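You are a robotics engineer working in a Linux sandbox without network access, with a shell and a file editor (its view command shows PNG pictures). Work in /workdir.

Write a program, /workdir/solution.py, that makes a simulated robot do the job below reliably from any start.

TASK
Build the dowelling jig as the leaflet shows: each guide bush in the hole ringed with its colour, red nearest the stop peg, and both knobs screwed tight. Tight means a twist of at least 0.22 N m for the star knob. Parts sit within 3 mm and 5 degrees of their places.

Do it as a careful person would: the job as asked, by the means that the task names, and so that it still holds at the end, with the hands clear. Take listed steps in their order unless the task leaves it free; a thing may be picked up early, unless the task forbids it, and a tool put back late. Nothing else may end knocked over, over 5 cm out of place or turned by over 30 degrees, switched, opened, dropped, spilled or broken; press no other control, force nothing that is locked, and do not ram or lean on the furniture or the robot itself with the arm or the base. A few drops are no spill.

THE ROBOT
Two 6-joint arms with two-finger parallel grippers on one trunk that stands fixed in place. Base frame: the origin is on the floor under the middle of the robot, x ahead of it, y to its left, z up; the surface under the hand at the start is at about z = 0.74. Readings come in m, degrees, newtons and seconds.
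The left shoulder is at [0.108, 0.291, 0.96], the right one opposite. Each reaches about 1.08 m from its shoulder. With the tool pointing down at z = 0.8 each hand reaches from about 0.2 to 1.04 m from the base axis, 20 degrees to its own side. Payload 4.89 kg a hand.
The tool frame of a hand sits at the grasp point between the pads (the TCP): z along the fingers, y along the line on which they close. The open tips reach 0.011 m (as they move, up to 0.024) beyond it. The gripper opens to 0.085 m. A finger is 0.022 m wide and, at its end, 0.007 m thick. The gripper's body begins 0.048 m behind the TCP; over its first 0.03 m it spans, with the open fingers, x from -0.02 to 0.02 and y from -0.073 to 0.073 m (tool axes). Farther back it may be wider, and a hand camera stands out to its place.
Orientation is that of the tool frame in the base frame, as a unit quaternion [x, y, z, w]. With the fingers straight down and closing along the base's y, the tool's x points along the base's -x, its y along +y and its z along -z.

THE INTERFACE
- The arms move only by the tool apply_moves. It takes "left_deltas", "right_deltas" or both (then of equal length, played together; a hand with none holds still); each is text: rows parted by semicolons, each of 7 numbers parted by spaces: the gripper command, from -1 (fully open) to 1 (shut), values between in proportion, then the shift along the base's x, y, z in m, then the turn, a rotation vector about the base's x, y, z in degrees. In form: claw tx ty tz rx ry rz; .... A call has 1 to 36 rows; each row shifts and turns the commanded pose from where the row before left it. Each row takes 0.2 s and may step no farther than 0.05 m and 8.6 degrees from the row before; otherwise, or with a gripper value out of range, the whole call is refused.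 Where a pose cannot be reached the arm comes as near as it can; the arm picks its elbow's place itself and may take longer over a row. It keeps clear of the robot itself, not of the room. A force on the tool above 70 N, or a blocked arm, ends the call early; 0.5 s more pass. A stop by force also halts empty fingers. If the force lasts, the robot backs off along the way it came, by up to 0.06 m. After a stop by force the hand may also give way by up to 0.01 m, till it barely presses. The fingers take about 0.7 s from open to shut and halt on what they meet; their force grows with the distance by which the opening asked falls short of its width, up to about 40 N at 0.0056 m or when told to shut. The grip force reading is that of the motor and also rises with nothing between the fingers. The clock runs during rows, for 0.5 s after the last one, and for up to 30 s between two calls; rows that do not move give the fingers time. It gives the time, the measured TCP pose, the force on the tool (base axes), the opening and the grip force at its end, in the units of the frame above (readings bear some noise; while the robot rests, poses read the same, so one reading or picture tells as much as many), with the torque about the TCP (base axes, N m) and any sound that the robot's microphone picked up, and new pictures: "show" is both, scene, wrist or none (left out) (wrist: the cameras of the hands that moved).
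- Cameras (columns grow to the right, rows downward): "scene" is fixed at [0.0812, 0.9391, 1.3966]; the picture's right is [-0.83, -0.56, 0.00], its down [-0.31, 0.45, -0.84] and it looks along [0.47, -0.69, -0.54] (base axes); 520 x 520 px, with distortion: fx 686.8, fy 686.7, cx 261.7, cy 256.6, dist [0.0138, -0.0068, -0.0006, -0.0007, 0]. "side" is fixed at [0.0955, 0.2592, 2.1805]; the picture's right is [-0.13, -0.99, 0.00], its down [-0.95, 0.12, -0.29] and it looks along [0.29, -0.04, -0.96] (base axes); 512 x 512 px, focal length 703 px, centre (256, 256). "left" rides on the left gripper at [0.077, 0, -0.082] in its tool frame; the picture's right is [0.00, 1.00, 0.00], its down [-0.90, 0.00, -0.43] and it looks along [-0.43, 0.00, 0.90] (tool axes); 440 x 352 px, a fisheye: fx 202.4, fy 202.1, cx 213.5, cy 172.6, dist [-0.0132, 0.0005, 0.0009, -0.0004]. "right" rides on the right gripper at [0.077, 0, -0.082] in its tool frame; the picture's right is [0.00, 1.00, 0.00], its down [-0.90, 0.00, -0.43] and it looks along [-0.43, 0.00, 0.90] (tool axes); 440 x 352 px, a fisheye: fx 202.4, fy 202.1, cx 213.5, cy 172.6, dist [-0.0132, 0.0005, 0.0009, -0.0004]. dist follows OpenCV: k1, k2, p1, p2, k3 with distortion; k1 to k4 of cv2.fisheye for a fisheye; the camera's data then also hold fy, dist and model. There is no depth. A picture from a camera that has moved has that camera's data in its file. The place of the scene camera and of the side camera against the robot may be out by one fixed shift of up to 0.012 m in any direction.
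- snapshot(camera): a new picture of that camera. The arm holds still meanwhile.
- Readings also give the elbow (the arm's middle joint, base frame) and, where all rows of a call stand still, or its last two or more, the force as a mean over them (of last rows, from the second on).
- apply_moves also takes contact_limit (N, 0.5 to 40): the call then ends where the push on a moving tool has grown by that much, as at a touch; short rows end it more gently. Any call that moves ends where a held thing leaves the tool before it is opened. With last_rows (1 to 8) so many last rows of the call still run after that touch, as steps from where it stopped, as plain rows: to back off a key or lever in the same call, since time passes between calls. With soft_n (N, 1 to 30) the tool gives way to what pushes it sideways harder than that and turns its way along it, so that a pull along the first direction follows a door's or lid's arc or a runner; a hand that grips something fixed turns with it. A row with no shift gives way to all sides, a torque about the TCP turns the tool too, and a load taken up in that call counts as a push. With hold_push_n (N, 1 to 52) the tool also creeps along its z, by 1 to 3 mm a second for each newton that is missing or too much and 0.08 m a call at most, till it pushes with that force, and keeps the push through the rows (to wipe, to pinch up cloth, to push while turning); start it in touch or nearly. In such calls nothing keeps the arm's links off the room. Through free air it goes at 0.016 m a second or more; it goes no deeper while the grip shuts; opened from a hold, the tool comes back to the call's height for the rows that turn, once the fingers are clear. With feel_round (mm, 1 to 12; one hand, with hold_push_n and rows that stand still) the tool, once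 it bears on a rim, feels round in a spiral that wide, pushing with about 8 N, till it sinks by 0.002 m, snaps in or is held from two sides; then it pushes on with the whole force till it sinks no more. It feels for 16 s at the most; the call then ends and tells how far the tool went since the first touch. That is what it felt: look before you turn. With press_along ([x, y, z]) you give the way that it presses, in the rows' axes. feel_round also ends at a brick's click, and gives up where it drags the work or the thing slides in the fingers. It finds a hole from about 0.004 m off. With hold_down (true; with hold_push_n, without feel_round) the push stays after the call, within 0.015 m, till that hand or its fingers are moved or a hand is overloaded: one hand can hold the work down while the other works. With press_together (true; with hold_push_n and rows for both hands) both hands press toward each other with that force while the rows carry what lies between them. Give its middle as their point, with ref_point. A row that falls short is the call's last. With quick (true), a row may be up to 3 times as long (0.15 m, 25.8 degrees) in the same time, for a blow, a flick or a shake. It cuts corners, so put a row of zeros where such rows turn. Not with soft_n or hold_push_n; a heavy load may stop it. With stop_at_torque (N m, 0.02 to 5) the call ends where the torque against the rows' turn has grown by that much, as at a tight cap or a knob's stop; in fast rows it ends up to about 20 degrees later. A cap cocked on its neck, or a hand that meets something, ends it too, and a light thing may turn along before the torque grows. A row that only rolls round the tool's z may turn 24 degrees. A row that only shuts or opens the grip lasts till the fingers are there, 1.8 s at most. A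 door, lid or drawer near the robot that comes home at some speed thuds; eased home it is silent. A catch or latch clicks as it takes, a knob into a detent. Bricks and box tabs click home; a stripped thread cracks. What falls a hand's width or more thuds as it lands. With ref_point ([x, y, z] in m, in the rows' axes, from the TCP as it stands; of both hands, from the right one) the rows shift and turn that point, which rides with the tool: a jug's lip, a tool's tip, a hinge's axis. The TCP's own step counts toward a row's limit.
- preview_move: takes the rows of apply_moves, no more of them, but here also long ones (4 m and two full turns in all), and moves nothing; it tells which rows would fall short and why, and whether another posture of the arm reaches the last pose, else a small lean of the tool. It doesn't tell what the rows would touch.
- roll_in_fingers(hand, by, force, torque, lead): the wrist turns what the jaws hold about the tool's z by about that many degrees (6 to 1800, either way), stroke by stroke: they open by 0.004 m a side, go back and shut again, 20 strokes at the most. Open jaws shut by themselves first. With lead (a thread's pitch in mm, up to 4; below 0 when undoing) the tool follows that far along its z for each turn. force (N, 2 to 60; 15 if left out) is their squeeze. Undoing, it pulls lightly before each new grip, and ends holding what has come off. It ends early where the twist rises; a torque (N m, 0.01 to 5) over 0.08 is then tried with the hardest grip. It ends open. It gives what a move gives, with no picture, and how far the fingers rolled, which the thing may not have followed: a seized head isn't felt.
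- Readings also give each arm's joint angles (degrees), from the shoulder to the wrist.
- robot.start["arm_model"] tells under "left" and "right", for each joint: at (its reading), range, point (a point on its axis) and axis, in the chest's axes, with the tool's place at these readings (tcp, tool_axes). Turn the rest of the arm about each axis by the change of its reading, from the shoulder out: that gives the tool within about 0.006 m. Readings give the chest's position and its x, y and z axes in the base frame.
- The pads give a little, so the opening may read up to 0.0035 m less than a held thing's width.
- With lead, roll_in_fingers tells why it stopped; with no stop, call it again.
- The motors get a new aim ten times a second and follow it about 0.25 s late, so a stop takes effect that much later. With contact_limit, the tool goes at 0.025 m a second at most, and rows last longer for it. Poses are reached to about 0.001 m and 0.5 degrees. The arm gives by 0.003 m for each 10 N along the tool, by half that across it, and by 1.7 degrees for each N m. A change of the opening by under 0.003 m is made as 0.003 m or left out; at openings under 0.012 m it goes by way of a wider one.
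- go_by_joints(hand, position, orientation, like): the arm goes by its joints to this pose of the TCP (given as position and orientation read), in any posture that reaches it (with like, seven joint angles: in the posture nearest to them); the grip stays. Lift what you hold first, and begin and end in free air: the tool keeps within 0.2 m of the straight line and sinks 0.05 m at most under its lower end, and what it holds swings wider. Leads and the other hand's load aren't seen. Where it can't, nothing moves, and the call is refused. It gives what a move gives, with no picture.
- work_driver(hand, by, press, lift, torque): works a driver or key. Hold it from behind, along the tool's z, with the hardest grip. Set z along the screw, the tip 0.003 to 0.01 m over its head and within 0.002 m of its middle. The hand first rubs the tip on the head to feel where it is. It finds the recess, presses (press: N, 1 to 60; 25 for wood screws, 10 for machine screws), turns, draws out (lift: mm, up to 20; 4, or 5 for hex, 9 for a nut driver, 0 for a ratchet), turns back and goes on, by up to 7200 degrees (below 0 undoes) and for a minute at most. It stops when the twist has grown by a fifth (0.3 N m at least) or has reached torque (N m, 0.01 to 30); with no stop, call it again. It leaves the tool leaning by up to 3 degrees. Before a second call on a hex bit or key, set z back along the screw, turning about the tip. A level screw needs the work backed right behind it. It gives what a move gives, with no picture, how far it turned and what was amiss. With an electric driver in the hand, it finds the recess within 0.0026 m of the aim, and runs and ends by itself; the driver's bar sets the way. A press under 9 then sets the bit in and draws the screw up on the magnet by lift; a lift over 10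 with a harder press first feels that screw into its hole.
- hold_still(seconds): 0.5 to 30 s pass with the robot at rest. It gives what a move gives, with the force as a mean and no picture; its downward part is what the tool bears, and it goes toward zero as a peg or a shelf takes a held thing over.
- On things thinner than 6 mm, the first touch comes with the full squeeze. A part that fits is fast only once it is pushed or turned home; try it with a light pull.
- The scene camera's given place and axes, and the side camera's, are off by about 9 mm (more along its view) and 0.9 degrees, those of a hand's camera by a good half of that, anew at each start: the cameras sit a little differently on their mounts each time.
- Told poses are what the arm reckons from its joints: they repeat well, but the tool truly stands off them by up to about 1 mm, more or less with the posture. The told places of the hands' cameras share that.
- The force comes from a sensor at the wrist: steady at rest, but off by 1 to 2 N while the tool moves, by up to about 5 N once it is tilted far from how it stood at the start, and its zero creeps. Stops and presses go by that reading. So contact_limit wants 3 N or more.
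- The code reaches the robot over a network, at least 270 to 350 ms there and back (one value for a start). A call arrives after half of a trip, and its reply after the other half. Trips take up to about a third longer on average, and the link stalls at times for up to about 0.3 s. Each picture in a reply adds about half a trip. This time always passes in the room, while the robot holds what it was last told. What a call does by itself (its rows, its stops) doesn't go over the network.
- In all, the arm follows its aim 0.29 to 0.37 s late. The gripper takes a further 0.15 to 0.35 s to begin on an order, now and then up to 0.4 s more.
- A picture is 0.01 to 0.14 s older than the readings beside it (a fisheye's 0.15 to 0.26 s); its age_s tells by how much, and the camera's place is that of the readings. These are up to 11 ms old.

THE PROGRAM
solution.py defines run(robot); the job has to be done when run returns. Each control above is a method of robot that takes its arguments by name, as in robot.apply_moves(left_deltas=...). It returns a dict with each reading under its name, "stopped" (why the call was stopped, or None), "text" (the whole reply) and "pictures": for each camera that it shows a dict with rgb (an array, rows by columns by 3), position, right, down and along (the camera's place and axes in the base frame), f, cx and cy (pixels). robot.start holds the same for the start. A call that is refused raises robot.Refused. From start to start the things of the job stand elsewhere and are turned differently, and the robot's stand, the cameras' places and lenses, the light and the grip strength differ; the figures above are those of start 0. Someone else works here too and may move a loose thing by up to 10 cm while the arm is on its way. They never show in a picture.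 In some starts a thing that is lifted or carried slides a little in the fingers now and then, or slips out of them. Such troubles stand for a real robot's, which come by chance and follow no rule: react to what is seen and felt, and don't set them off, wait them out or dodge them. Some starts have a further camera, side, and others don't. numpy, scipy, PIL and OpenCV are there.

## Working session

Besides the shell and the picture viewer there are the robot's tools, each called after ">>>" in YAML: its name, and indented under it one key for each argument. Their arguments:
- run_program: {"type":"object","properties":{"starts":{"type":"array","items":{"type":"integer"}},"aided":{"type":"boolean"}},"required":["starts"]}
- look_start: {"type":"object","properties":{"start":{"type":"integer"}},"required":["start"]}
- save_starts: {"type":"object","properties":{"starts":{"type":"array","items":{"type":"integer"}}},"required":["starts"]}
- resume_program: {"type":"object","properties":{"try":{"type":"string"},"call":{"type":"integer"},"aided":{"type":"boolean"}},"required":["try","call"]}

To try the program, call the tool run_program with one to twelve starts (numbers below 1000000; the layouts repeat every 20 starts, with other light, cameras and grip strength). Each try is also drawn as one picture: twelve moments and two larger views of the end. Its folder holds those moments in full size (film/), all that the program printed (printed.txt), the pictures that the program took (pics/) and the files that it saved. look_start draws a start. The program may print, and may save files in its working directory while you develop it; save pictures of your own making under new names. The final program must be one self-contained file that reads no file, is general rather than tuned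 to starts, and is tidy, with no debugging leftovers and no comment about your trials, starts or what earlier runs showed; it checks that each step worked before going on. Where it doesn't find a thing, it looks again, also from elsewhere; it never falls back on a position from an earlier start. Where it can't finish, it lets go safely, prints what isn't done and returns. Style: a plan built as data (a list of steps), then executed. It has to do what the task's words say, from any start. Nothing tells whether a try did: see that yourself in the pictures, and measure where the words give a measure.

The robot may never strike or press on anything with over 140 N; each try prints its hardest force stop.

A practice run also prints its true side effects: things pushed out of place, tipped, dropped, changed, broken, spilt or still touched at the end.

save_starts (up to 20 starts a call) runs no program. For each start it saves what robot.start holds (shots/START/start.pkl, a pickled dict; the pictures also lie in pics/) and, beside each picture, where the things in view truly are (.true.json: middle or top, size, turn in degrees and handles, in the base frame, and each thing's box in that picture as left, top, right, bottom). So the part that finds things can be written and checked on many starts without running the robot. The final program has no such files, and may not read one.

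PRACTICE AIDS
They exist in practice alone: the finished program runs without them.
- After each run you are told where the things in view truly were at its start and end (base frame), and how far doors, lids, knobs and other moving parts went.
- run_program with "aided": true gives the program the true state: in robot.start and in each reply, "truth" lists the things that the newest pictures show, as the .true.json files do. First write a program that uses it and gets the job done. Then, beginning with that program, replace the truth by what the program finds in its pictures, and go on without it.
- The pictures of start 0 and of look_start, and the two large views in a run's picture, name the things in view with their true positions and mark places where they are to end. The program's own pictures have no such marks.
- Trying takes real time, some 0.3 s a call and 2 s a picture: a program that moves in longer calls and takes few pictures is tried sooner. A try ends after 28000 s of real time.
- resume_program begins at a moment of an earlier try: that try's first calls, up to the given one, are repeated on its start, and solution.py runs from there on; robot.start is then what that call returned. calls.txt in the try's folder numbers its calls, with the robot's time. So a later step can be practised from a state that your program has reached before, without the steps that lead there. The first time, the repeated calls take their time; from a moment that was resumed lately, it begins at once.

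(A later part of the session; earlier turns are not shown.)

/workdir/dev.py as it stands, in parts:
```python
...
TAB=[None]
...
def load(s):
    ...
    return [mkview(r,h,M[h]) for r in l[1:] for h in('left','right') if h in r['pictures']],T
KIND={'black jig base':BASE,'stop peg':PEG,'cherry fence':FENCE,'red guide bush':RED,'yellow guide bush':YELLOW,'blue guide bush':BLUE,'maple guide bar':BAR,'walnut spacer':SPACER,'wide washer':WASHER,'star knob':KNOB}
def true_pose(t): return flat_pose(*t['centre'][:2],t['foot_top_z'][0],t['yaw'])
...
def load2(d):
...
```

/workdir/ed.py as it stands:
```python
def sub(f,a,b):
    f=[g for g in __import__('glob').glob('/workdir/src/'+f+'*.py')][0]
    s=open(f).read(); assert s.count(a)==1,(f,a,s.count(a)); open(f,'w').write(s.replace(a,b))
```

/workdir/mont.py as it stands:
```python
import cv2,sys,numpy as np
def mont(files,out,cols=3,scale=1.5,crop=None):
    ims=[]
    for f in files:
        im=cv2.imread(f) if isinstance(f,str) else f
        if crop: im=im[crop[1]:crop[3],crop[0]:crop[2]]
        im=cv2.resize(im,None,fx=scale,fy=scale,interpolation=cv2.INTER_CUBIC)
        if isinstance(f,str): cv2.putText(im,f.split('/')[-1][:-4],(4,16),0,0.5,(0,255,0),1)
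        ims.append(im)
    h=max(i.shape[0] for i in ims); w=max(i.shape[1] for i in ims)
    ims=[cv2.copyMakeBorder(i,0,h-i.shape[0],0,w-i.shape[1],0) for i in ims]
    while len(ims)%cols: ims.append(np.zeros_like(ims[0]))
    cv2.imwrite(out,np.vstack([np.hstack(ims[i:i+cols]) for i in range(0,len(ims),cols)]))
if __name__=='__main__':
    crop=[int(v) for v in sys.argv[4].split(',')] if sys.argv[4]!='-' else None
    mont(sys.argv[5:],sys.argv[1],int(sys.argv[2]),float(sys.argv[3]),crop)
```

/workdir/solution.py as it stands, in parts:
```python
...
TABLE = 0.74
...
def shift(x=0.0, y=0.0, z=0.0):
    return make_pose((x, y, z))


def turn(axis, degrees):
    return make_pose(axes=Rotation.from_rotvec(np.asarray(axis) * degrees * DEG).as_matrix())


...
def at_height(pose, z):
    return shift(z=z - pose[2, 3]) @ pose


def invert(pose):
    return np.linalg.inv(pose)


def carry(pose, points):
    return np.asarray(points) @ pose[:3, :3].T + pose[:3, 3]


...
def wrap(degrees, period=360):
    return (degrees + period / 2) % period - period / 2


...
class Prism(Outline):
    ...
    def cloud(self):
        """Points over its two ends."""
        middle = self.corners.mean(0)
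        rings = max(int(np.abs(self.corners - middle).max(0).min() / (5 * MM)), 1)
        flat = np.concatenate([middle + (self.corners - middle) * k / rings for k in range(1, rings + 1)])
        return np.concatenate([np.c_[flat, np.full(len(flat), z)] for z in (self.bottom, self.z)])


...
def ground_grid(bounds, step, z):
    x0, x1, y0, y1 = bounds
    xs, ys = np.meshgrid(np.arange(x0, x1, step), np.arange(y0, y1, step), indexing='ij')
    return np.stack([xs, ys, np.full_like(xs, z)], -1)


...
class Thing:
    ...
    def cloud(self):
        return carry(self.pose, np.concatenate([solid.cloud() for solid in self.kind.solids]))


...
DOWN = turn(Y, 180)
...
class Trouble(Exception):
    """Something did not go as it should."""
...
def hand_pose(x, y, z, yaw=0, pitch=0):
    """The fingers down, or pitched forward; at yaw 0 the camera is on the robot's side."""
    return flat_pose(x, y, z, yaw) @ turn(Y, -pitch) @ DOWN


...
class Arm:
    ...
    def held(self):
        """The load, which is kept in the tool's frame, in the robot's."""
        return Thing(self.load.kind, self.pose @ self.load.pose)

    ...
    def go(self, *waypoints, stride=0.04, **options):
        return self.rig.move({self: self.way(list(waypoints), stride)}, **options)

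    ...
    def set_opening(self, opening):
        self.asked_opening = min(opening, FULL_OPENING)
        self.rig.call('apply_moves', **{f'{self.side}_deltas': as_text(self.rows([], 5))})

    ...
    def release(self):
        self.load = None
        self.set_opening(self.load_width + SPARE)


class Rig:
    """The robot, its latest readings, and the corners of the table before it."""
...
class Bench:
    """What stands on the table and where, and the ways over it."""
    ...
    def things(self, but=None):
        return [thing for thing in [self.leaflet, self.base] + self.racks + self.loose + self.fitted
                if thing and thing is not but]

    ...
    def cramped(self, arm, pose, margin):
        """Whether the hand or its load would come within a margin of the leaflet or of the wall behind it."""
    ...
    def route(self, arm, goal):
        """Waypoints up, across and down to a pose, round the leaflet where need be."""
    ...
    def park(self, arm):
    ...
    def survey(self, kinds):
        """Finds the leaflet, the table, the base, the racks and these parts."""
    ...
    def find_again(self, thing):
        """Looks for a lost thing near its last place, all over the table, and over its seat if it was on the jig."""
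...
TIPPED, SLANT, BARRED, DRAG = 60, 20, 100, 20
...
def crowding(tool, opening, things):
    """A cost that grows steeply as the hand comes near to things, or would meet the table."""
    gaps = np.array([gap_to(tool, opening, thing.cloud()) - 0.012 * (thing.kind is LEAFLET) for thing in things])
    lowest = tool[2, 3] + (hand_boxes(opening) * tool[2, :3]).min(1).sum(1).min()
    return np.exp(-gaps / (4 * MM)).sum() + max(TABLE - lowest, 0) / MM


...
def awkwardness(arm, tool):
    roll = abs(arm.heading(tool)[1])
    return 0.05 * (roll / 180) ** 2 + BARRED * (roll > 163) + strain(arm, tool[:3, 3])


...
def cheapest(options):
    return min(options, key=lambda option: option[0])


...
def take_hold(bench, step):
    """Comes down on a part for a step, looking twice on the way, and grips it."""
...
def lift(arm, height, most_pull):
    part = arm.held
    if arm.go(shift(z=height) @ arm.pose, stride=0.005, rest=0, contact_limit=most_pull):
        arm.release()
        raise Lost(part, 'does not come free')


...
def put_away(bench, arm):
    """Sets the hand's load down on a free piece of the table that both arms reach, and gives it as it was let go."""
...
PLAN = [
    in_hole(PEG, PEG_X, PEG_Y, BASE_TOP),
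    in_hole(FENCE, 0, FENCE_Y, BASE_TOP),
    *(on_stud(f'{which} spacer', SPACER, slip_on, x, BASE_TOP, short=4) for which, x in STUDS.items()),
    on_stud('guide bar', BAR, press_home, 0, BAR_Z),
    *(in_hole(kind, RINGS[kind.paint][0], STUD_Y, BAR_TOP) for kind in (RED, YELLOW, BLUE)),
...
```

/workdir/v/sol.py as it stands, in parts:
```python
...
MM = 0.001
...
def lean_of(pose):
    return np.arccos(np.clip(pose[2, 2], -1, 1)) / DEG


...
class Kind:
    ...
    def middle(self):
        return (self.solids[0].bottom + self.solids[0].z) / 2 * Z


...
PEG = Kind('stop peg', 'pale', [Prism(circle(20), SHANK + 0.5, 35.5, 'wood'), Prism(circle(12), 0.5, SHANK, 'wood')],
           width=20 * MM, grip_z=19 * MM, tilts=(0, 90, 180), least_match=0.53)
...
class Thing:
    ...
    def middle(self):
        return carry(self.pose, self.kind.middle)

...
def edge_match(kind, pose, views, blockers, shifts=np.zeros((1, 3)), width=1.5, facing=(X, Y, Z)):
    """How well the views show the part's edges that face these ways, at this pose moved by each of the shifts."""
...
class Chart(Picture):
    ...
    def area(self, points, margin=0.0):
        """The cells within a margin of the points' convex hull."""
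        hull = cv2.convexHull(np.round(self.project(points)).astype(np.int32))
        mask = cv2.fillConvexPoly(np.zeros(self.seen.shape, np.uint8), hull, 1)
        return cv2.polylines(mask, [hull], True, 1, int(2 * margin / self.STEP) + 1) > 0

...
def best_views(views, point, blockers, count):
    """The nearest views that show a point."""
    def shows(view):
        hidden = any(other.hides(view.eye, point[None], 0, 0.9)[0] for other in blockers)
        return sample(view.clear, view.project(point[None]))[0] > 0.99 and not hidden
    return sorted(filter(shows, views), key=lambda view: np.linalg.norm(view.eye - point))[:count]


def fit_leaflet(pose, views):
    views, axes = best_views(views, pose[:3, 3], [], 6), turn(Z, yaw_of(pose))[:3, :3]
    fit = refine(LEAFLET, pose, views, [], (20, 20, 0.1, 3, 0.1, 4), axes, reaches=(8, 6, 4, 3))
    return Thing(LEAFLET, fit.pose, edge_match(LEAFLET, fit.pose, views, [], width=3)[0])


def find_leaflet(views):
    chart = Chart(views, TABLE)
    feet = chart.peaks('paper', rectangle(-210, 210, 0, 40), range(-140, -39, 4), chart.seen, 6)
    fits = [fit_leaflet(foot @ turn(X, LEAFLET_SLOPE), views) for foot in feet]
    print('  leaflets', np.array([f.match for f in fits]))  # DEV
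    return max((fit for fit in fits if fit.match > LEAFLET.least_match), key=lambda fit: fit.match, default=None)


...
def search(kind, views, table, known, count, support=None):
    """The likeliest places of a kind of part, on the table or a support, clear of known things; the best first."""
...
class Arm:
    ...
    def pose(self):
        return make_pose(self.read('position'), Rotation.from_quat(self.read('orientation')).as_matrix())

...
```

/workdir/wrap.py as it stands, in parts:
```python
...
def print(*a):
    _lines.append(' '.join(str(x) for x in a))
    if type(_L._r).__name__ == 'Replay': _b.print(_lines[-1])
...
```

View /workdir/v/m.png

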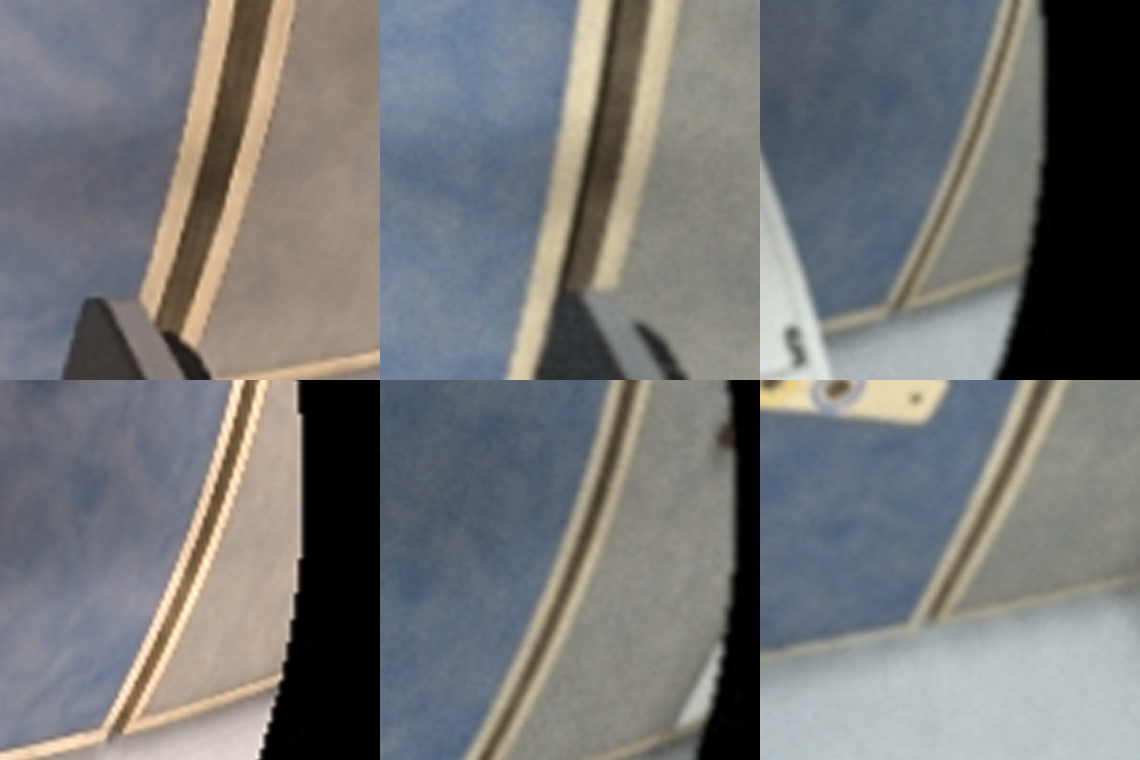

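```bash
cd /workdir && cat > t35.py <<'E'
from dev import *
sol.print=lambda *a:0
for s in sys.argv[1:]:
    V,T,_,_=load2(s)
    lf=fit_leaflet(find_leaflet(V[:2]).pose,V); tab=np.minimum(TAB[0],(lf.pose[0,3]+0.12,9)).astype(np.float32)
    tp=[t for t in T if t['name']=='stop peg'][0]['centre']
    for f in search(PEG,V,tab,[lf],3)[:6]:
        if f.match<0.4: continue
        vs=best_views(V,f.middle,[lf],4)
        print(s,'REAL' if np.linalg.norm(f.middle-tp)<0.02 else '    ',round(f.match,2),f.middle[:2],round(lean_of(f.pose)),'inset',round(cv2.pointPolygonTest(tab,tuple(f.middle[:2]),True)/MM),'ends',edge_match(PEG,f.pose,vs,[lf],facing=[f.pose[:3,2]]),flush=True)
E
(python3 t35.py 028_start200 028_start201 028_start205 028_start206 > v/a.txt &  python3 t35.py 028_start209 028_start207 013_start105 016_start129 > v/b.txt; wait); cat v/a.txt v/b.txt
```

```text
028_start200 REAL 0.96 [0.47 0.48] 0 inset 117 ends [0.55]
028_start200      0.71 [0.65 0.51] 90 inset 181 ends [0.67]
028_start200      0.58 [0.61 0.39] 90 inset 259 ends [0.71]
028_start200      0.58 [0.67 0.58] 0 inset 112 ends [0.73]
028_start200      0.5 [0.44 0.36] 180 inset 81 ends [0.18]
028_start201 REAL 0.92 [ 0.54 -0.1 ] 0 inset 136 ends [0.51]
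028_start201      0.69 [0.92 0.55] 90 inset -4 ends [0.39]
028_start201      0.63 [0.63 0.29] 0 inset 224 ends [0.28]
028_start201      0.61 [ 0.53 -0.63] 90 inset -7 ends [0.55]
028_start201      0.51 [0.49 0.03] 0 inset 82 ends [0.21]
028_start201      0.49 [0.66 0.28] 90 inset 254 ends [0.55]
028_start205 REAL 0.91 [0.53 0.07] 90 inset 124 ends [0.94]
028_start205      0.68 [0.92 0.5 ] 90 inset -4 ends [0.35]
028_start205      0.62 [0.65 0.3 ] 180 inset 190 ends [0.3]
028_start205      0.57 [0.64 0.3 ] 90 inset 190 ends [0.62]
028_start205      0.57 [0.56 0.38] 90 inset 116 ends [0.64]
028_start205      0.45 [0.57 0.11] 90 inset 163 ends [0.53]
028_start206      0.56 [0.65 0.43] 180 inset 169 ends [0.24]
028_start206 REAL 0.56 [0.64 0.19] 0 inset 284 ends [0.21]
028_start206      0.53 [ 0.42 -0.02] 0 inset 61 ends [0.31]
028_start206      0.5 [0.53 0.43] 90 inset 164 ends [0.57]
028_start206      0.46 [ 0.35 -0.57] 90 inset -5 ends [0.45]
028_start206      0.4 [0.43 0.1 ] 180 inset 74 ends [0.23]
028_start209 REAL 0.85 [0.53 0.22] 90 inset 122 ends [0.88]
028_start209      0.69 [0.93 0.55] 90 inset -4 ends [0.44]
028_start209      0.69 [0.91 0.55] 90 inset -5 ends [0.42]
028_start209      0.67 [0.61 0.38] 180 inset 167 ends [0.33]
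028_start209      0.63 [0.58 0.49] 90 inset 54 ends [0.81]
028_start209      0.56 [0.59 0.39] 90 inset 154 ends [0.57]
028_start207 REAL 0.93 [0.55 0.23] 0 inset 199 ends [0.35]
028_start207      0.65 [0.68 0.37] 0 inset 242 ends [0.34]
028_start207      0.56 [0.57 0.38] 90 inset 213 ends [0.65]
028_start207      0.5 [0.43 0.14] 180 inset 74 ends [0.22]
028_start207      0.5 [ 0.35 -0.53] 90 inset -5 ends [0.42]
028_start207      0.48 [0.55 0.16] 0 inset 193 ends [0.22]
013_start105 REAL 0.9 [0.53 0.07] 90 inset 125 ends [0.91]
013_start105      0.66 [0.65 0.3 ] 0 inset 190 ends [0.32]
013_start105      0.58 [ 0.47 -0.2 ] 0 inset 64 ends [0.24]
013_start105      0.54 [0.57 0.39] 90 inset 106 ends [0.66]
013_start105      0.49 [0.43 0.5 ] 90 inset -4 ends [0.3]
013_start105      0.48 [0.56 0.14] 0 inset 159 ends [0.25]
016_start129 REAL 0.9 [0.53 0.22] 90 inset 122 ends [0.93]
016_start129      0.67 [0.57 0.49] 90 inset 53 ends [0.86]
016_start129      0.65 [0.61 0.38] 180 inset 166 ends [0.28]
016_start129      0.58 [0.62 0.26] 90 inset 220 ends [0.67]
016_start129      0.51 [0.45 0.09] 90 inset 41 ends [0.67]
016_start129      0.5 [0.76 0.17] 90 inset 237 ends [0.51]
```

```bash
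cd /workdir && python3 - <<'E'
from ed import sub
sub('40','area = chart.area(table, 4 * MM)','area = chart.area(table)')
E
cat chaos8.py; cat buildc.sh; cat chaos3.py | head -50; cat buildd.sh; cat chaos5.py 2>/dev/null | head -40
```

```text
# ---- dev: slanted hold first, for each step
_sequel, _choose, _tried = sequel_cost, choose_hold, set()
def sequel_cost(bench, step, arm, hold):
    cost = _sequel(bench, step, arm, hold)
    return -8 if cost == 8 and step not in _tried else cost
def choose_hold(bench, step, part):
    try: return _choose(bench, step, part)
    finally: _tried.add(step)
def _truth(name):
    for _, _, r in _L.log[::-1]:
        c = [(np.array(t['centre']) / MM, t['tilt']) for t in r.get('truth', []) if name.split()[-1] in t['name'] and name.split()[0] in t['name']] if r['pictures'] else []
        if c: return c
_find_again = Bench.find_again
def _fa(self, thing):
    _find_again(self, thing); part = self.loose[-1]
    print('FOUND', part.kind.name, round(part.match, 2), part.middle / MM, round(lean_of(part.pose)), 'put', thing.middle / MM, round(lean_of(thing.pose)), 'true', _truth(part.kind.name))
Bench.find_again = _fa
cd /workdir; cat src/[0-9]*.py wrap.py chaos.py > solution.py; echo "CHAOS = $1" >> solution.py; python3 -c "import solution"


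# ---- dev: insertion practice with an aiming error
def _run(robot):
    bench = Bench(Rig(robot))
    bench.survey([step.kind for step in PLAN])
    step = PLAN[1]
    take_hold(bench, step); lift(bench.rig.holder)
    if lean_of(DOWN @ bench.rig.holder.load.pose) > TIPPED: hand_over(bench, bench.rig.holder)
    arm = bench.rig.holder
    for x, e in CHAOS:
        try:
            seat = line_up(bench, step, arm)
            p = carry(seat, (x * MM, 0, 0)); print('ERR', x, e)
            arm.go(shift(*p) @ turn(Z, e / 140 / DEG) @ shift(*-p) @ arm.pose, rest=3)
            enter(step, arm, seat)
            arm.go(rest=10, hold_push_n=12, show='wrist'); report(arm, seat, 'pushed')
            print('TRUE', [(np.array(t['centre']) / MM, t['tilt'], t['yaw']) for t in bench.rig.reading['truth'] if 'fence' in t['name'] or 'base' in t['name']])
        except Trouble as t: print('Trouble', t)
    put_away(bench, arm)
    print('done')
cat src/[0-9]*.py > solution.py; echo "CHAOS = $1" >> solution.py; cat chaos2.py wrap.py >> solution.py; python3 -c "import solution"


# ---- dev: dry runs of all handovers
def _run(robot):
    bench = Bench(Rig(robot)); rig = bench.rig
    bench.leaflet = Thing(LEAFLET, shift(1.0, 0, 0.74))
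    _un = Arm.unwind
    def un(s): print('   UNWIND', s.side, s.pose[:3, 3]); _un(s); print('     ->', s.pose[:3, 3], s.read('joint angles'))
    Arm.unwind = un
    bench.park_both()
    for giver in rig.arms:
        for kind in (RED, KNOB, FENCE):
            for lean in (180, 90):
                seen = set()
                for hold in tipped_holds(Thing(kind, turn(X, lean))):
                    cost, in_air, top = best_meeting(giver, kind, hold.pose)
                    giving, taking = in_air @ invert(invert(hold.pose)), in_air @ top.pose
                    key = tuple(np.round(np.r_[giving[:3, 3] * 50, giving[:3, 0] * 3, taking[:3, 0] * 3]))
                    if key in seen or cost > 50: continue
                    seen.add(key); n = len(_L.log); taker = giver.other
                    giver.asked_opening = taker.asked_opening = 0.035
                    try:
                        giver.go(*bench.route(giver, hand_pose(0.6, giver.sign * 0.25, 0.95)))
                        giver.go(*bench.route(giver, giving))
                        taker.go(*bench.route(taker, taking @ shift(z=-0.1)), taking @ shift(z=-0.04 - 0.02))
                        giver.go(giver.pose @ shift(z=-BACK), stride=0.02)
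                        taker.go(taker.pose @ shift(z=-0.02), stride=0.02)
                        bench.park(giver)
                        taker.go(*bench.route(taker, hand_pose(0.62, giver.sign * 0.15, 0.94, 60 * giver.sign)))
                        res = 'ok'
                    except Trouble as e:
                        res = f'{e} {len(_L.log) - n} ' + str([l[:200] for l in rig.reading['text'].split('\n') if 'short' in l and not l.startswith('truth')])
                    bench.park_both()
                    print(giver.side, kind.name, lean, round(cost, 2), giving[:3, 0], taking[:3, 0], res)
    print('done')
```

```bash
cd /workdir && cat chaos.py chaos2.py
```

```text
# ---- dev: drop practice
import random as _rnd
def _drop(bench, arm, rng, spin=True):
    k = arm.load.kind
    opts = []
    for spot in ground_grid((0.5, 0.66, -0.42, 0.43), 0.03, TABLE).reshape(-1, 3):
        gap = min(np.linalg.norm(t.cloud()[:, :2] - spot[:2], axis=1).min() for t in bench.things())
        opts.append((-gap + 0.03 * rng.random() + 9 * (arm.sign * spot[1] < -0.1), spot))
    x, y, _ = cheapest(opts)[1]
    bench.park(arm.other)
    tool = hand_pose(x, y, rng.uniform(0.83, 0.88), rng.uniform(-60, 60), rng.uniform(-40, 10) * (not k.long))
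    arm.go(*bench.route(arm, tool))
    part = arm.held; arm.load = None; arm.set_opening(0.07)
    return part
def _truth(name, near):
    for _, _, r in _L.log[::-1]:
        c = [t for t in r.get('truth', []) if name.split()[-1] in t['name'] and name.split()[0] in t['name']] if r['pictures'] else []
        if c:
            t = min(c, key=lambda t: np.linalg.norm(np.array(t['centre']) - near)); return np.array(t['centre']) / MM, t['tilt']
def _run(robot):
    bench = Bench(Rig(robot)); rng = _rnd.Random(int(robot.start['left_position'][0] * 1e4))
    bench.survey([step.kind for step in PLAN])
    for i in CHAOS:
        step = PLAN[i]; print(step.name.upper(), len(robot.log), bench.rig.reading['t'])
        try:
            if not bench.rig.holder:
                take_hold(bench, step); lift(bench.rig.holder)
            if lean_of(DOWN @ bench.rig.holder.load.pose) > TIPPED: hand_over(bench, bench.rig.holder)
            lost = _drop(bench, bench.rig.holder, rng)
            for attempt in range(3):
                try:
                    bench.find_again(lost); part = bench.loose[-1]
                    print('FOUND', step.kind.name, round(part.match, 2), part.middle / MM, round(lean_of(part.pose)), 'true', _truth(step.kind.name, part.middle))
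                    others = [t for t in bench.loose if t is not part and t.kind.name == part.kind.name]
                    for t in others: t.kind = replace(t.kind, name='x' + t.kind.name)
                    try: take_hold(bench, step)
                    finally:
                        for t in others: t.kind = step.kind
                    lift(bench.rig.holder)
                    if lean_of(DOWN @ bench.rig.holder.load.pose) > TIPPED: hand_over(bench, bench.rig.holder)
                    arm = bench.rig.holder
                    sight_load(arm, bench.look_from(arm, hand_pose(0.5, arm.sign * 0.2, 0.94)))
                    c, tilt = _truth(step.kind.name, arm.pose[:3, 3])
                    print('HELD', step.kind.name, 'err', carry(invert(arm.pose), c * MM) / MM - carry(arm.load.pose, step.kind.deck / 2 * Z) / MM, 'tilt', tilt)
                    break
                except Lost as e: print(f'Trouble: {e}.'); lost = e.thing
                except Misheld as e: print(f'Trouble: {e}.'); lost = put_away(bench, bench.rig.holder)
            if bench.rig.holder and (CHAOS + [None])[CHAOS.index(i) + 1] != i:
                bench.find_again(put_away(bench, bench.rig.holder)); part = bench.loose[-1]
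                print('PUT', step.kind.name, round(lean_of(part.pose)), 'true', _truth(step.kind.name, part.middle))
        except Trouble as e:
            print(f'Trouble: (outer) {e}.')
            if bench.rig.holder: put_away(bench, bench.rig.holder)
    print('done')


# ---- dev: drop practice during whole jobs
import random as _rnd
_line_up, _done = line_up, set()
def _truth(name):
    for _, _, r in _L.log[::-1]:
        c = [(np.array(t['centre']) / MM, t['tilt']) for t in r.get('truth', []) if name.split()[-1] in t['name'] and name.split()[0] in t['name']] if r['pictures'] else []
        if c: return c
_find_again = Bench.find_again
def _fa(self, thing):
    _find_again(self, thing); part = self.loose[-1]
    print('FOUND', part.kind.name, round(part.match, 2), part.middle / MM, round(lean_of(part.pose)), 'true', _truth(part.kind.name))
Bench.find_again = _fa
def line_up(bench, step, arm):
    rng = _rnd.Random(int(bench.rig.robot.start['left_position'][0] * 1e4) * 100 + PLAN.index(step))
    if step not in _done and rng.random() < CHAOS:
        _done.add(step)
        seat = best_seat(bench, step, arm, invert(arm.load.pose))[1]
        bench.park(arm.other)
        poses = arm.way(bench.route(arm, at_height(seat @ invert(arm.load.pose), TRAVEL_Z)))
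        n = rng.randint(2, len(poses) + 2)
        bench.rig.move({arm: poses[:n]})
        part = arm.held; arm.load = None; arm.set_opening(0.06); arm.set_opening(0)
        raise Lost(part, f'was let fall at {part.middle / MM}')
    return _line_up(bench, step, arm)
```

```bash
cd /workdir && cat > chaos10.py <<'E'


# ---- dev: parts lying against the base
def _truth(name, near):
    for _, _, r in _L.log[::-1]:
        c = [t for t in r.get('truth', []) if name.split()[-1] in t['name'] and name.split()[0] in t['name']] if r['pictures'] else []
        if c:
            t = min(c, key=lambda t: np.linalg.norm(np.array(t['centre']) - near)); return np.array(t['centre']) / MM, t['tilt']
def _get(bench, step, lost):
    for attempt in range(5):
        try:
            if lost:
                bench.find_again(lost); part = bench.loose[-1]
                print('FOUND', step.kind.name, round(part.match, 2), part.middle / MM, round(lean_of(part.pose)), 'true', _truth(step.kind.name, part.middle))
                bench.loose = [t for t in bench.loose if t is part or t.kind.name != part.kind.name or bench.racks.append(t)]
            take_hold(bench, step); lift(bench.rig.holder, 0.02, 8)
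            return bench.rig.holder
        except Lost as e: print(f'Trouble: {e}.'); lost = e.thing
    raise Trouble('no hold')
def _run(robot):
    bench = Bench(Rig(robot))
    bench.survey([step.kind for step in PLAN])
    for i in CHAOS:
        step = PLAN[i]; kind = step.kind; print(step.name.upper(), len(robot.log), bench.rig.reading['t'])
        try:
            arm = _get(bench, step, None)
            if lean_of(DOWN @ arm.load.pose) < TIPPED:
                spots = ground_grid((0.5, 0.66, -0.42, 0.43), 0.03, TABLE).reshape(-1, 3)
                x, y, _ = max(spots, key=lambda s: min(np.linalg.norm(t.cloud()[:, :2] - s[:2], axis=1).min() for t in bench.things()) - 9 * (arm.sign * s[1] < -0.1))
                bench.park(arm.other); arm.go(*bench.route(arm, hand_pose(x, y, 0.80, 0, -48)))
                part = arm.held; arm.load = None; arm.set_opening(0.06)
                arm = _get(bench, step, part)
            print('LYING', lean_of(arm.held.pose))
            if abs(lean_of(arm.held.pose) - 90) > 20:
                bench.loose.append(put_away(bench, arm)); continue
            opts = []
            r = kind.width / 2
            for side in (1, -1):
                for x in (-0.09, -0.03, 0.03, 0.09):
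                    for yaw in (0, 180):
                        tool = bench.base.pose @ shift(x, side * (0.07 + r + 0.02), 0) @ turn(Z, yaw) @ DOWN
                        tool[2, 3] = TABLE + 0.001 - carry(DOWN, arm.load.cloud())[:, 2].min()
                        far = shift(*bench.base.pose[:3, 1] * side * 0.03) @ tool
                        opts.append((crowding(far, 0.04, bench.things(but=bench.base)) + crowding(tool, 0.05, bench.things(but=bench.base)) + awkwardness(arm, tool) + 5 * bench.cramped(arm, far, 0.02), tool, side))
            _, tool, side = cheapest(opts); out = bench.base.pose[:3, 1] * side
            bench.park(arm.other); arm.go(*bench.route(arm, shift(z=0.02) @ tool)); arm.go(tool, stride=0.003, contact_limit=5)
            part = arm.held; arm.release(); arm.go(shift(z=0.06) @ arm.pose); arm.set_opening(0)
            push = shift(*part.middle[:2] - tool[:2, 3]) @ shift(*out * (r + 0.015)) @ at_height(tool, TABLE + 0.028)
            arm.go(shift(z=0.06) @ push, push, stride=0.01); arm.go(shift(*-out * 0.027) @ push, stride=0.002, contact_limit=3)
            arm.go(shift(*out * 0.006) @ arm.pose, shift(*out * 0.006 + 0.06 * Z) @ arm.pose, stride=0.01)
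            print('WEDGED', 'gap', (carry(invert(bench.base.pose), part.middle - out * 0.02)[1] * side - 0.07 - r) / MM, 'at', (part.middle - out * 0.02) / MM)
            arm = _get(bench, step, part)
            print('GOT', step.name, lean_of(arm.held.pose))
            bench.find_again(put_away(bench, arm))
        except Trouble as e:
            print(f'Trouble: (outer) {e}.')
            if bench.rig.holder: put_away(bench, bench.rig.holder)
    print('done')
E
cat > buildx.sh <<'E'
cd /workdir; cat src/[0-9]*.py wrap.py $1 > solution.py; echo "CHAOS = $2" >> solution.py; python3 -c "import solution"
E
sed -i 's/lift(bench.rig.holder)/lift(bench.rig.holder, 0.02, 8)/' chaos.py
bash buildx.sh chaos10.py "[0,2,5,7]"
```

```text
(no output)
```

>>> run_program:
  starts: [105,14]
  aided: true

```text
start 105: the program ran to its end; ended at 2378 s after 491 calls; force stops 0; side effects: none; picture: runs/029_start105/film.png
truly, at the start (base frame, m): black jig base middle [0.671, -0.058, 0.787], turned -96.0 degrees; stop peg middle [0.534, 0.073, 0.75], turned -39.0 degrees; cherry fence middle [0.485, 0.08, 0.765], turned -90.0 degrees; red guide bush middle [0.552, -0.059, 0.753], turned 155.0 degrees; yellow guide bush middle [0.545, -0.173, 0.753], turned 148.0 degrees; blue guide bush middle [0.554, 0.01, 0.753], turned 173.0 degrees; maple guide bar middle [0.648, 0.303, 0.749], turned 136.0 degrees; walnut spacer middle [0.464, -0.373, 0.757], turned 101.0 degrees; wide washer middle [0.52, -0.323, 0.763], turned -90.0 degrees; walnut spacer middle [0.468, -0.195, 0.757], turned -140.0 degrees; wide washer middle [0.52, -0.387, 0.763], turned -90.0 degrees; star knob middle [0.707, -0.238, 0.751], turned 172.0 degrees; star knob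 middle [0.579, -0.254, 0.751], turned 109.0 degrees; dowelling jig leaflet middle [0.908, -0.008, 0.873], turned -97.0 degrees
truly, at the end (base frame, m): black jig base middle [0.674, -0.058, 0.787], turned -97.0 degrees; stop peg middle [0.512, -0.103, 0.75], turned 0.0 degrees; cherry fence middle [0.485, 0.08, 0.765], turned -90.0 degrees; red guide bush middle [0.606, 0.052, 0.748], turned -142.0 degrees; yellow guide bush middle [0.544, -0.176, 0.753], turned 150.0 degrees; blue guide bush middle [0.57, -0.019, 0.751], turned -171.0 degrees; maple guide bar middle [0.648, 0.303, 0.749], turned 136.0 degrees; walnut spacer middle [0.464, -0.373, 0.757], turned 101.0 degrees; wide washer middle [0.52, -0.323, 0.763], turned -90.0 degrees; walnut spacer middle [0.6, 0.195, 0.754], turned 180.0 degrees; wide washer middle [0.52, -0.387, 0.763], turned -90.0 degrees; star knob middle [0.707, -0.238, 0.751], turned 172.0 degrees; star knob middle [0.579, -0.254, 0.751], turned 109.0 degrees; dowelling jig leaflet middle [0.908, -0.008, 0.873], turned -97.0 degrees
Trouble: the spacer could not be gripped. | Trouble: the spacer could not be gripped. | Trouble: the spacer could not be gripped. | Trouble: the red bush is not where it was. | Trouble: the red bush is not where it was. | Trouble: the red bush is not where it was. | Trouble: the red bush is not where it was. | Trouble: the red bush is not where it was. | Trouble: (outer) no hold. | Trouble: the blue bush is not where it was. | Trouble: the blue bush could not be gripped. | Trouble: the blue bush could not be gripped. | done

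start 14: the program ran to its end; ended at 2576 s after 515 calls; force stops 0; side effects: none; picture: runs/029_start14/film.png
truly, at the start (base frame, m): black jig base middle [0.495, 0.01, 0.787], turned -90.0 degrees; stop peg middle [0.382, -0.101, 0.758], turned 85.0 degrees; cherry fence middle [0.284, 0.006, 0.759], turned 99.0 degrees; red guide bush middle [0.625, 0.114, 0.753], turned 154.0 degrees; yellow guide bush middle [0.708, 0.158, 0.753], turned -57.0 degrees; blue guide bush middle [0.518, 0.311, 0.753], turned -137.0 degrees; maple guide bar middle [0.459, 0.435, 0.749], turned 87.0 degrees; walnut spacer middle [0.622, 0.028, 0.757], turned 11.0 degrees; wide washer middle [0.37, -0.223, 0.763], turned -90.0 degrees; walnut spacer middle [0.462, -0.177, 0.757], turned 107.0 degrees; wide washer middle [0.37, -0.287, 0.763], turned -90.0 degrees; star knob middle [0.535, -0.263, 0.751], turned 106.0 degrees; star knob middle [0.436, -0.238, 0.751], turned -43.0 degrees; dowelling jig leaflet middle [0.807, -0.106, 0.873], turned -86.0 degrees
truly, at the end (base frame, m): black jig base middle [0.493, 0.01, 0.787], turned -90.0 degrees; stop peg middle [0.63, -0.043, 0.75], turned 0.0 degrees; cherry fence middle [0.284, 0.006, 0.759], turned 99.0 degrees; red guide bush middle [0.661, 0.18, 0.753], turned 126.0 degrees; yellow guide bush middle [0.708, 0.158, 0.753], turned -57.0 degrees; blue guide bush middle [0.391, 0.043, 0.751], turned 3.0 degrees; maple guide bar middle [0.459, 0.435, 0.749], turned 87.0 degrees; walnut spacer middle [0.6, 0.037, 0.755], turned -179.0 degrees; wide washer middle [0.37, -0.223, 0.763], turned -90.0 degrees; walnut spacer middle [0.462, -0.177, 0.757], turned 107.0 degrees; wide washer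 middle [0.37, -0.287, 0.763], turned -90.0 degrees; star knob middle [0.535, -0.263, 0.751], turned 106.0 degrees; star knob middle [0.436, -0.238, 0.751], turned -43.0 degrees; dowelling jig leaflet middle [0.807, -0.106, 0.873], turned -86.0 degrees
Trouble: the stop peg could not be gripped. | Trouble: the stop peg could not be gripped. | Trouble: the spacer could not be gripped. | Trouble: the spacer could not be gripped. | Trouble: the spacer could not be gripped. | Trouble: the spacer could not be gripped. | Trouble: the spacer could not be gripped. | Trouble: (outer) no hold. | Trouble: the blue bush could not be gripped. | Trouble: the blue bush could not be gripped. | done
```

```bash
cd /workdir && for s in 105 14; do sed -n '/^STOP PEG/,$p' runs/029_start$s/out.txt | grep -v '^  again\|^spacer \[\|^stop peg \[\|bush \[' | sed 's/array(//g' | cut -c1-125; echo; done
```

```text
STOP PEG 13 78.7
  hold cost 0.50 left -103 [ 0.   17.11  1.  ] 22
  seen 0.93 [0.2  0.02] 90
  seen 0.95 [-0.56  0.55] 90
  at [0.14 0.05 0.61] None
  grip 0.0115 32.8
LYING 89.78897272862076
WEDGED gap -0.3226375731771227 at [ 579.41 -162.69  766.88]
FOUND stop peg 0.89 [ 575.71 -161.3   750.  ] 90 true ([ 572., -155.,  750.]), 90)
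  hold cost 0.88 right -79 [ 0.   17.11  1.  ] 17
  seen 0.93 [-0.24  0.32] 90
  seen 0.96 [ 0.45 -0.55] 90
  at [ 0.43 -0.04 -0.29] None
  grip 0.0118 33.0
GOT stop peg 90.13994456154607
FIRST SPACER 80 430.0
  hold cost 0.02 right -1 [ 0.   0.  45.6] 40
  seen 0.82 [-0.36  0.45] 0
  seen 0.72 [-0.09  0.16] 0
  at [-0.01 -0.14  0.2 ] None
  grip 0.03 32.8
FOUND spacer 0.69 [ 589.71 -414.88  755.  ] 90 true ([ 589., -415.,  755.]), 90)
  hold cost 0.47 right 5 [ 0.  11.6  1. ] 40
  seen 0.63 [0.4  0.04] 90
  seen 0.61 [ 0.25 -0.05] 90
  at [-0.35 -0.64  0.9 ] None
  grip 0.0289 32.5
LYING 89.64859721126982
WEDGED gap -0.5570838337294742 at [595.52  24.32 766.54]
FOUND spacer 0.49 [595.42  19.73 755.  ] 90 true ([596.,  21., 754.]), 90)
  hold cost 2.96 left -69 [ 0.  11.6  1. ] 35
  seen 0.50 [0.35 1.17] 90
  seen 0.66 [-0.39 -0.49] 90
  at [  0.44  -0.11 -20.  ] stopped in row 5 (left hand): the force on the tool changed by as much
  dragged [-8.68 18.02] [-7.78 16.39 -1.1 ] [-0.2, -2.2, 4.8]
Trouble: the spacer could not be gripped.
FOUND spacer 0.48 [592.67  32.69 755.64] 90 true ([593.,  34., 754.]), 90)
  hold cost 3.18 left -70 [ 0.  11.6  1. ] 40
  seen 0.54 [-0.1   1.69] 90
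  seen 0.56 [0.08 0.18] 90
  at [ -0.34   0.29 -18.81] stopped in row 6 (left hand): the force on the tool changed by as much
  dragged [-15.64  12.47] [-16.05  12.04  -4.18] [-1.1, -0.3, 2.6]
Trouble: the spacer could not be gripped.
FOUND spacer 0.48 [587.82  40.62 755.  ] 90 true ([588.,  41., 754.]), 90)
  hold cost 6.14 right 52 [ 0.  11.6  1. ] 35
  seen 0.55 [1.47 0.28] 90
  seen 0.63 [-0.55  1.21] 90
  at [  0.98  -0.9  -18.71] stopped in row 5 (right hand): the force on the tool changed by as muc
  dragged [-15.64  12.47] [-16.34  12.19  -1.69] [-0.5, -0.7, 1.7]
Trouble: the spacer could not be gripped.
FOUND spacer 0.47 [580.27  47.88 755.  ] 90 true ([581.,  49., 754.]), 90)
  hold cost 0.72 left -72 [ 0.  11.6  1. ] 35
  seen 0.41 [0.12 1.22] 90
  seen 0.57 [-0.22 -0.03] 90
  at [-0.25  0.18 -0.11] None
  grip 0.0289 33.0
GOT first spacer 90.16172763057835
RED BUSH 234 1195.0
  hold cost 0.00 right -13 [ 0.    0.   40.11] 29
  seen 0.88 [0.46 0.03] 0
  seen 0.93 [0.49 0.37] 0
  at [-0.44  0.47  0.01] None
  grip 0.0189 32.2
FOUND red bush 0.6 [ 649.09 -424.24  749.2 ] 90 true ([ 642., -423.,  749.]), 77)
  hold cost 0.10 right 15 [ 0.   17.61  1.  ] 22
  seen 0.56 [-0.76  0.3 ] 90
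  seen 0.47 [-0.55  0.02] 90
  at [-0.41  0.2  -0.09] None
  grip 0.0115 33.0
LYING 90.34376505160795
WEDGED gap -0.06262449686921488 at [604.47  59.35 749.7 ]
FOUND red bush 0.45 [607.01  58.04 749.2 ] 90 true ([606.,  52., 748.]), 77)
  hold cost 2.81 left 114 [ 0.   17.61  1.  ] 17
  seen 0.36 [-0.97 -0.45] 90
  seen 0.36 [-4.5  -0.08] 90
Trouble: the red bush is not where it was.
FOUND red bush 0.49 [606.84  58.28 752.22] 89 true ([606.,  52., 748.]), 77)
  hold cost 2.93 left 114 [ 0.   17.61  1.  ] 17
  seen 0.33 [ 0.04 -2.74] 89
Trouble: the red bush is not where it was.
FOUND red bush 0.5 [606.98  58.39 750.38] 89 true ([606.,  52., 748.]), 77)
  hold cost 2.87 left 114 [ 0.   17.61  1.  ] 17
  seen 0.36 [-0.27 -1.02] 89
  seen 0.30 [-5.11 -0.3 ] 89
Trouble: the red bush is not where it was.
FOUND red bush 0.5 [606.88  58.01 748.55] 89 true ([606.,  52., 748.]), 77)
  hold cost 3.11 left 113 [ 0.   17.61  1.  ] 17
  seen 0.34 [-0.45  0.27] 89
  seen 0.27 [-4.07  0.69] 89
Trouble: the red bush is not where it was.
FOUND red bush 0.49 [607.01  57.76 748.12] 88 true ([606.,  52., 748.]), 77)
  hold cost 3.11 left 112 [ 0.   17.61  1.  ] 17
  seen 0.32 [-0.55  1.1 ] 88
  seen 0.29 [-2.84  0.23] 88
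Trouble: the red bush is not where it was.
Trouble: (outer) no hold.
BLUE BUSH 363 1815.8
  hold cost 0.01 right -19 [ 0.    0.   39.83] 35
  seen 0.30 [-2.32 -7.91] 0
Trouble: the blue bush is not where it was.
FOUND blue bush 0.57 [552.36   5.42 752.2 ] 90 true ([556.,   0., 751.]), 77)
  hold cost 0.16 left 154 [ 0.   14.65  1.  ] 28
  seen 0.45 [ 0.17 -0.84] 90
  seen 0.61 [-0.1   0.14] 90
  at [ 0.17 -0.12  0.55] None
  grip 0.0178 33.2
LYING 90.33822306921356
WEDGED gap -0.28877048994223675 at [590.81 -37.85 752.59]
FOUND blue bush 0.5 [593.26 -38.33 752.2 ] 90 true ([592., -31., 751.]), 77)
  hold cost 3.57 left -54 [ 0.   14.65  1.  ] 23
  seen 0.42 [-1.23  0.41] 90
  seen 0.52 [-0.28  0.58] 90
  at [ -0.39   1.18 -20.55] stopped in row 4 (left hand): the force on the tool changed by as much
  dragged [-19.5    4.45] [-18.85   4.75  -1.1 ] [-0.7, -0.2, 2.6]
Trouble: the blue bush could not be gripped.
FOUND blue bush 0.55 [584.58 -33.98 752.2 ] 90 true ([584., -27., 751.]), 77)
  hold cost 2.40 left -61 [ 0.   14.65  1.  ] 23
  seen 0.50 [-1.45  1.7 ] 90
  seen 0.41 [-0.19 -0.49] 90
  at [ 0.1  -0.11 -9.35] stopped in row 6 (left hand): the force on the tool changed by as much
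  grip 0.0 26.7
  dragged [-15.64  12.47] [-15.34  12.27  -0.1 ] [-1.0, -0.5, 1.0]
Trouble: the blue bush could not be gripped.
FOUND blue bush 0.51 [576.94 -24.98 752.2 ] 90 true ([578., -18., 751.]), 77)
  hold cost 0.76 left -69 [ 0.   14.65  1.  ] 23
  seen 0.50 [-1.32  1.43] 90
  seen 0.53 [ 0.33 -0.52] 90
  at [-0.67  0.82 -0.05] None
  grip 0.0178 32.9
GOT blue bush 90.05567246646659
done

STOP PEG 10 34.0
  hold cost 0.04 right -20 [ 0.    0.   43.06] 30
  seen 0.99 [ 0.   -0.44] 0
  seen 0.98 [0.62 0.59] 0
  at [ 0.11 -0.65 -0.04] None
  grip 0.0198 43.7
FOUND stop peg 0.91 [ 638.32 -420.96  750.  ] 90 true ([ 646., -420.,  750.]), 90)
  hold cost 0.47 right 15 [ 0.   17.11  1.  ] 22
  seen 0.98 [-0.21  0.16] 90
  seen 0.98 [0.38 0.32] 90
  at [0.77 0.51 0.11] None
  grip 0.0115 43.6
LYING 89.99587510398639
WEDGED gap 0.49456043170188235 at [ 575.32 -103.6   751.39]
FOUND stop peg 0.9 [ 573.49 -104.09  750.  ] 90 true ([574., -96., 750.]), 90)
  hold cost 6.97 right -115 [ 0.   17.11  1.  ] 17
  seen 0.95 [0.43 0.48] 90
  seen 0.94 [ 0.22 -0.54] 90
  at [  0.55  -0.03 -20.59] stopped in row 3 (right hand): the force on the tool changed by as muc
  dragged [20.  0.] [20.46  0.25 -0.89] [0.5, 0.5, 4.3]
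Trouble: the stop peg could not be gripped.
FOUND stop peg 0.95 [ 581.67 -104.21  749.59] 89 true ([582., -96., 750.]), 90)
  hold cost 2.28 right -114 [ 0.   17.11  1.  ] 17
  seen 0.93 [0.   0.21] 89
  seen 0.95 [-0.11 -0.34] 89
  at [  0.4    0.47 -15.56] stopped in row 4 (right hand): the force on the tool changed by as muc
  dragged [20.  0.] [19.94 -0.06 -0.39] [1.2, -0.6, 3.4]
Trouble: the stop peg could not be gripped.
FOUND stop peg 0.91 [ 587.24 -103.93  750.  ] 90 true ([587., -96., 750.]), 90)
  hold cost 0.76 right -114 [ 0.   17.11  1.  ] 17
  seen 0.92 [0.34 0.25] 90
  seen 0.96 [-0.2  -0.36] 90
  at [-0.05  0.34  0.31] None
  grip 0.0122 43.9
GOT stop peg 90.16208000793031
FIRST SPACER 173 953.0
  hold cost 0.00 left -18 [ 0.   0.  45.6] 40
  seen 0.63 [0.26 1.34] 0
  seen 0.55 [ 0.51 -0.19] 0
  at [-0.51 -0.46 -0.5 ] None
  grip 0.0301 43.1
FOUND spacer 0.52 [620.38 447.79 755.  ] 90 true ([620., 448., 755.]), 90)
  hold cost 0.16 left 69 [ 0.  11.6  1. ] 40
  seen 0.44 [0.69 0.08] 90
  seen 0.52 [-0.89  0.08] 90
  at [-0.56 -0.21 -0.41] None
  grip 0.0291 43.8
LYING 90.15440769105845
WEDGED gap -0.2542355342739916 at [579.64  24.44 755.67]
FOUND spacer 0.46 [577.48  23.77 755.  ] 90 true ([577.,  24., 755.]), 90)
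  hold cost 3.14 right -126 [ 0.  11.6  1. ] 40
  seen 0.69 [-1.13 -1.22] 90
  seen 0.77 [ 0.65 -0.32] 90
  at [  0.63  -0.09 -19.3 ] stopped in row 6 (right hand): the force on the tool changed by as muc
  dragged [19.5   4.45] [19.7   4.48 -1.2 ] [0.8, -2.9, 4.3]
Trouble: the spacer could not be gripped.
FOUND spacer 0.56 [584.79  25.52 753.85] 90 true ([585.,  26., 755.]), 90)
  hold cost 2.85 right -126 [ 0.  11.6  1. ] 35
  seen 0.69 [-0.6 -2.1] 90
  seen 0.75 [-0.01 -0.04] 90
  at [  0.35   1.06 -20.34] stopped in row 6 (right hand): the force on the tool changed by as muc
  dragged [19.5   4.45] [20.92  4.43 -0.23] [1.9, -1.9, 2.9]
Trouble: the spacer could not be gripped.
FOUND spacer 0.46 [582.04  27.78 755.  ] 90 true ([582.,  28., 755.]), 90)
  hold cost 2.52 right -125 [ 0.  11.6  1. ] 40
  seen 0.63 [-0.91 -1.88] 90
  seen 0.67 [0.71 0.23] 90
  at [  0.13  -0.22 -19.31] stopped in row 6 (right hand): the force on the tool changed by as muc
  dragged [19.5   4.45] [19.56  4.98 -0.99] [0.5, -2.3, 3.4]
Trouble: the spacer could not be gripped.
FOUND spacer 0.5 [586.73  31.62 755.  ] 90 true ([586.,  32., 755.]), 90)
  hold cost 2.91 right -125 [ 0.  11.6  1. ] 40
  seen 0.64 [-1.06 -1.55] 90
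  seen 0.73 [ 0.48 -0.22] 90
  at [ -0.2   -0.14 -19.51] stopped in row 6 (right hand): the force on the tool changed by as muc
  dragged [19.5   4.45] [19.05  5.55 -3.69] [1.4, -1.6, 0.8]
Trouble: the spacer could not be gripped.
FOUND spacer 0.48 [590.69  33.76 755.  ] 90 true ([590.,  34., 754.]), 90)
  hold cost 2.24 right -125 [ 0.  11.6  1. ] 35
  seen 0.69 [-0.35 -0.31] 90
  seen 0.70 [-0.26 -0.53] 90
  at [ -0.57   0.3  -13.8 ] stopped in row 8 (right hand): the force on the tool changed by as muc
  dragged [19.5   4.45] [18.73  4.48 -1.  ] [0.6, -2.7, 4.4]
Trouble: the spacer could not be gripped.
Trouble: (outer) no hold.
RED BUSH 363 1915.8
  hold cost 0.00 left -26 [ 0.    0.   40.11] 29
  seen 0.82 [0.56 0.4 ] 0
  seen 0.87 [0.24 0.3 ] 0
  at [ 0.21  0.28 -0.29] None
  grip 0.0189 43.9
FOUND red bush 0.82 [675.66 429.35 745.7 ] 180 true ([675., 429., 753.]), 180)
  hold cost 0.03 left -14 [  0.    -0.   -12.11] 22
  seen 0.92 [0.01 0.  ] 180
  seen 0.94 [0.21 0.06] 180
  at [ 0.07 -0.01 -0.19] None
  grip 0.0115 43.5
LYING 179.74376603954784
BLUE BUSH 395 2050.7
  hold cost 0.02 left -3 [ 0.    0.   39.83] 35
  seen 0.80 [ 0.06 -0.16] 0
  seen 0.90 [0.21 0.19] 0
  at [-0.02 -0.43  0.43] None
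  grip 0.025 44.1
FOUND blue bush 0.55 [653.42 417.45 752.2 ] 90 true ([646., 418., 752.]), 77)
  hold cost 0.10 left -12 [ 0.   14.65  1.  ] 28
  seen 0.39 [-0.81 -0.05] 90
  seen 0.46 [ 0.13 -0.06] 90
  at [-0.06 -0.41  0.25] None
  grip 0.0176 43.6
LYING 90.00068754041614
WEDGED gap 0.5111292743063649 at [411.88  20.69 753.38]
FOUND blue bush 0.49 [410.74  22.7  752.2 ] 90 true ([409.,  30., 751.]), 77)
  hold cost 3.49 left -36 [ 0.   14.65  1.  ] 23
  seen 0.52 [-0.59  1.15] 90
  seen 0.49 [0.48 0.09] 90
  at [  0.32  -0.21 -20.75] stopped in row 4 (left hand): the force on the tool changed by as much
  dragged [-20.   0.] [-19.22  -0.14   0.1 ] [0.0, 0.0, 1.2]
Trouble: the blue bush could not be gripped.
FOUND blue bush 0.5 [401.71  25.01 752.2 ] 90 true ([401.,  31., 751.]), 77)
  hold cost 1.03 left -48 [ 0.   14.65  1.  ] 23
  seen 0.60 [-0.06  0.38] 90
  seen 0.44 [ 0.01 -0.23] 90
  at [ -0.53  -0.14 -14.65] stopped in row 5 (left hand): the force on the tool changed by as much
  dragged [-19.5   -4.45] [-19.57  -4.76  -0.4 ] [-0.6, -1.6, 2.6]
Trouble: the blue bush could not be gripped.
FOUND blue bush 0.55 [392.22  25.14 752.2 ] 90 true ([392.,  32., 751.]), 77)
  hold cost 0.33 left -53 [ 0.   14.65  1.  ] 28
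  seen 0.60 [-0.08  1.34] 90
  seen 0.54 [ 0.06 -0.11] 90
  at [-0.88 -0.73 -0.15] None
  grip 0.0176 43.9
GOT blue bush 90.33020383842846
done
```

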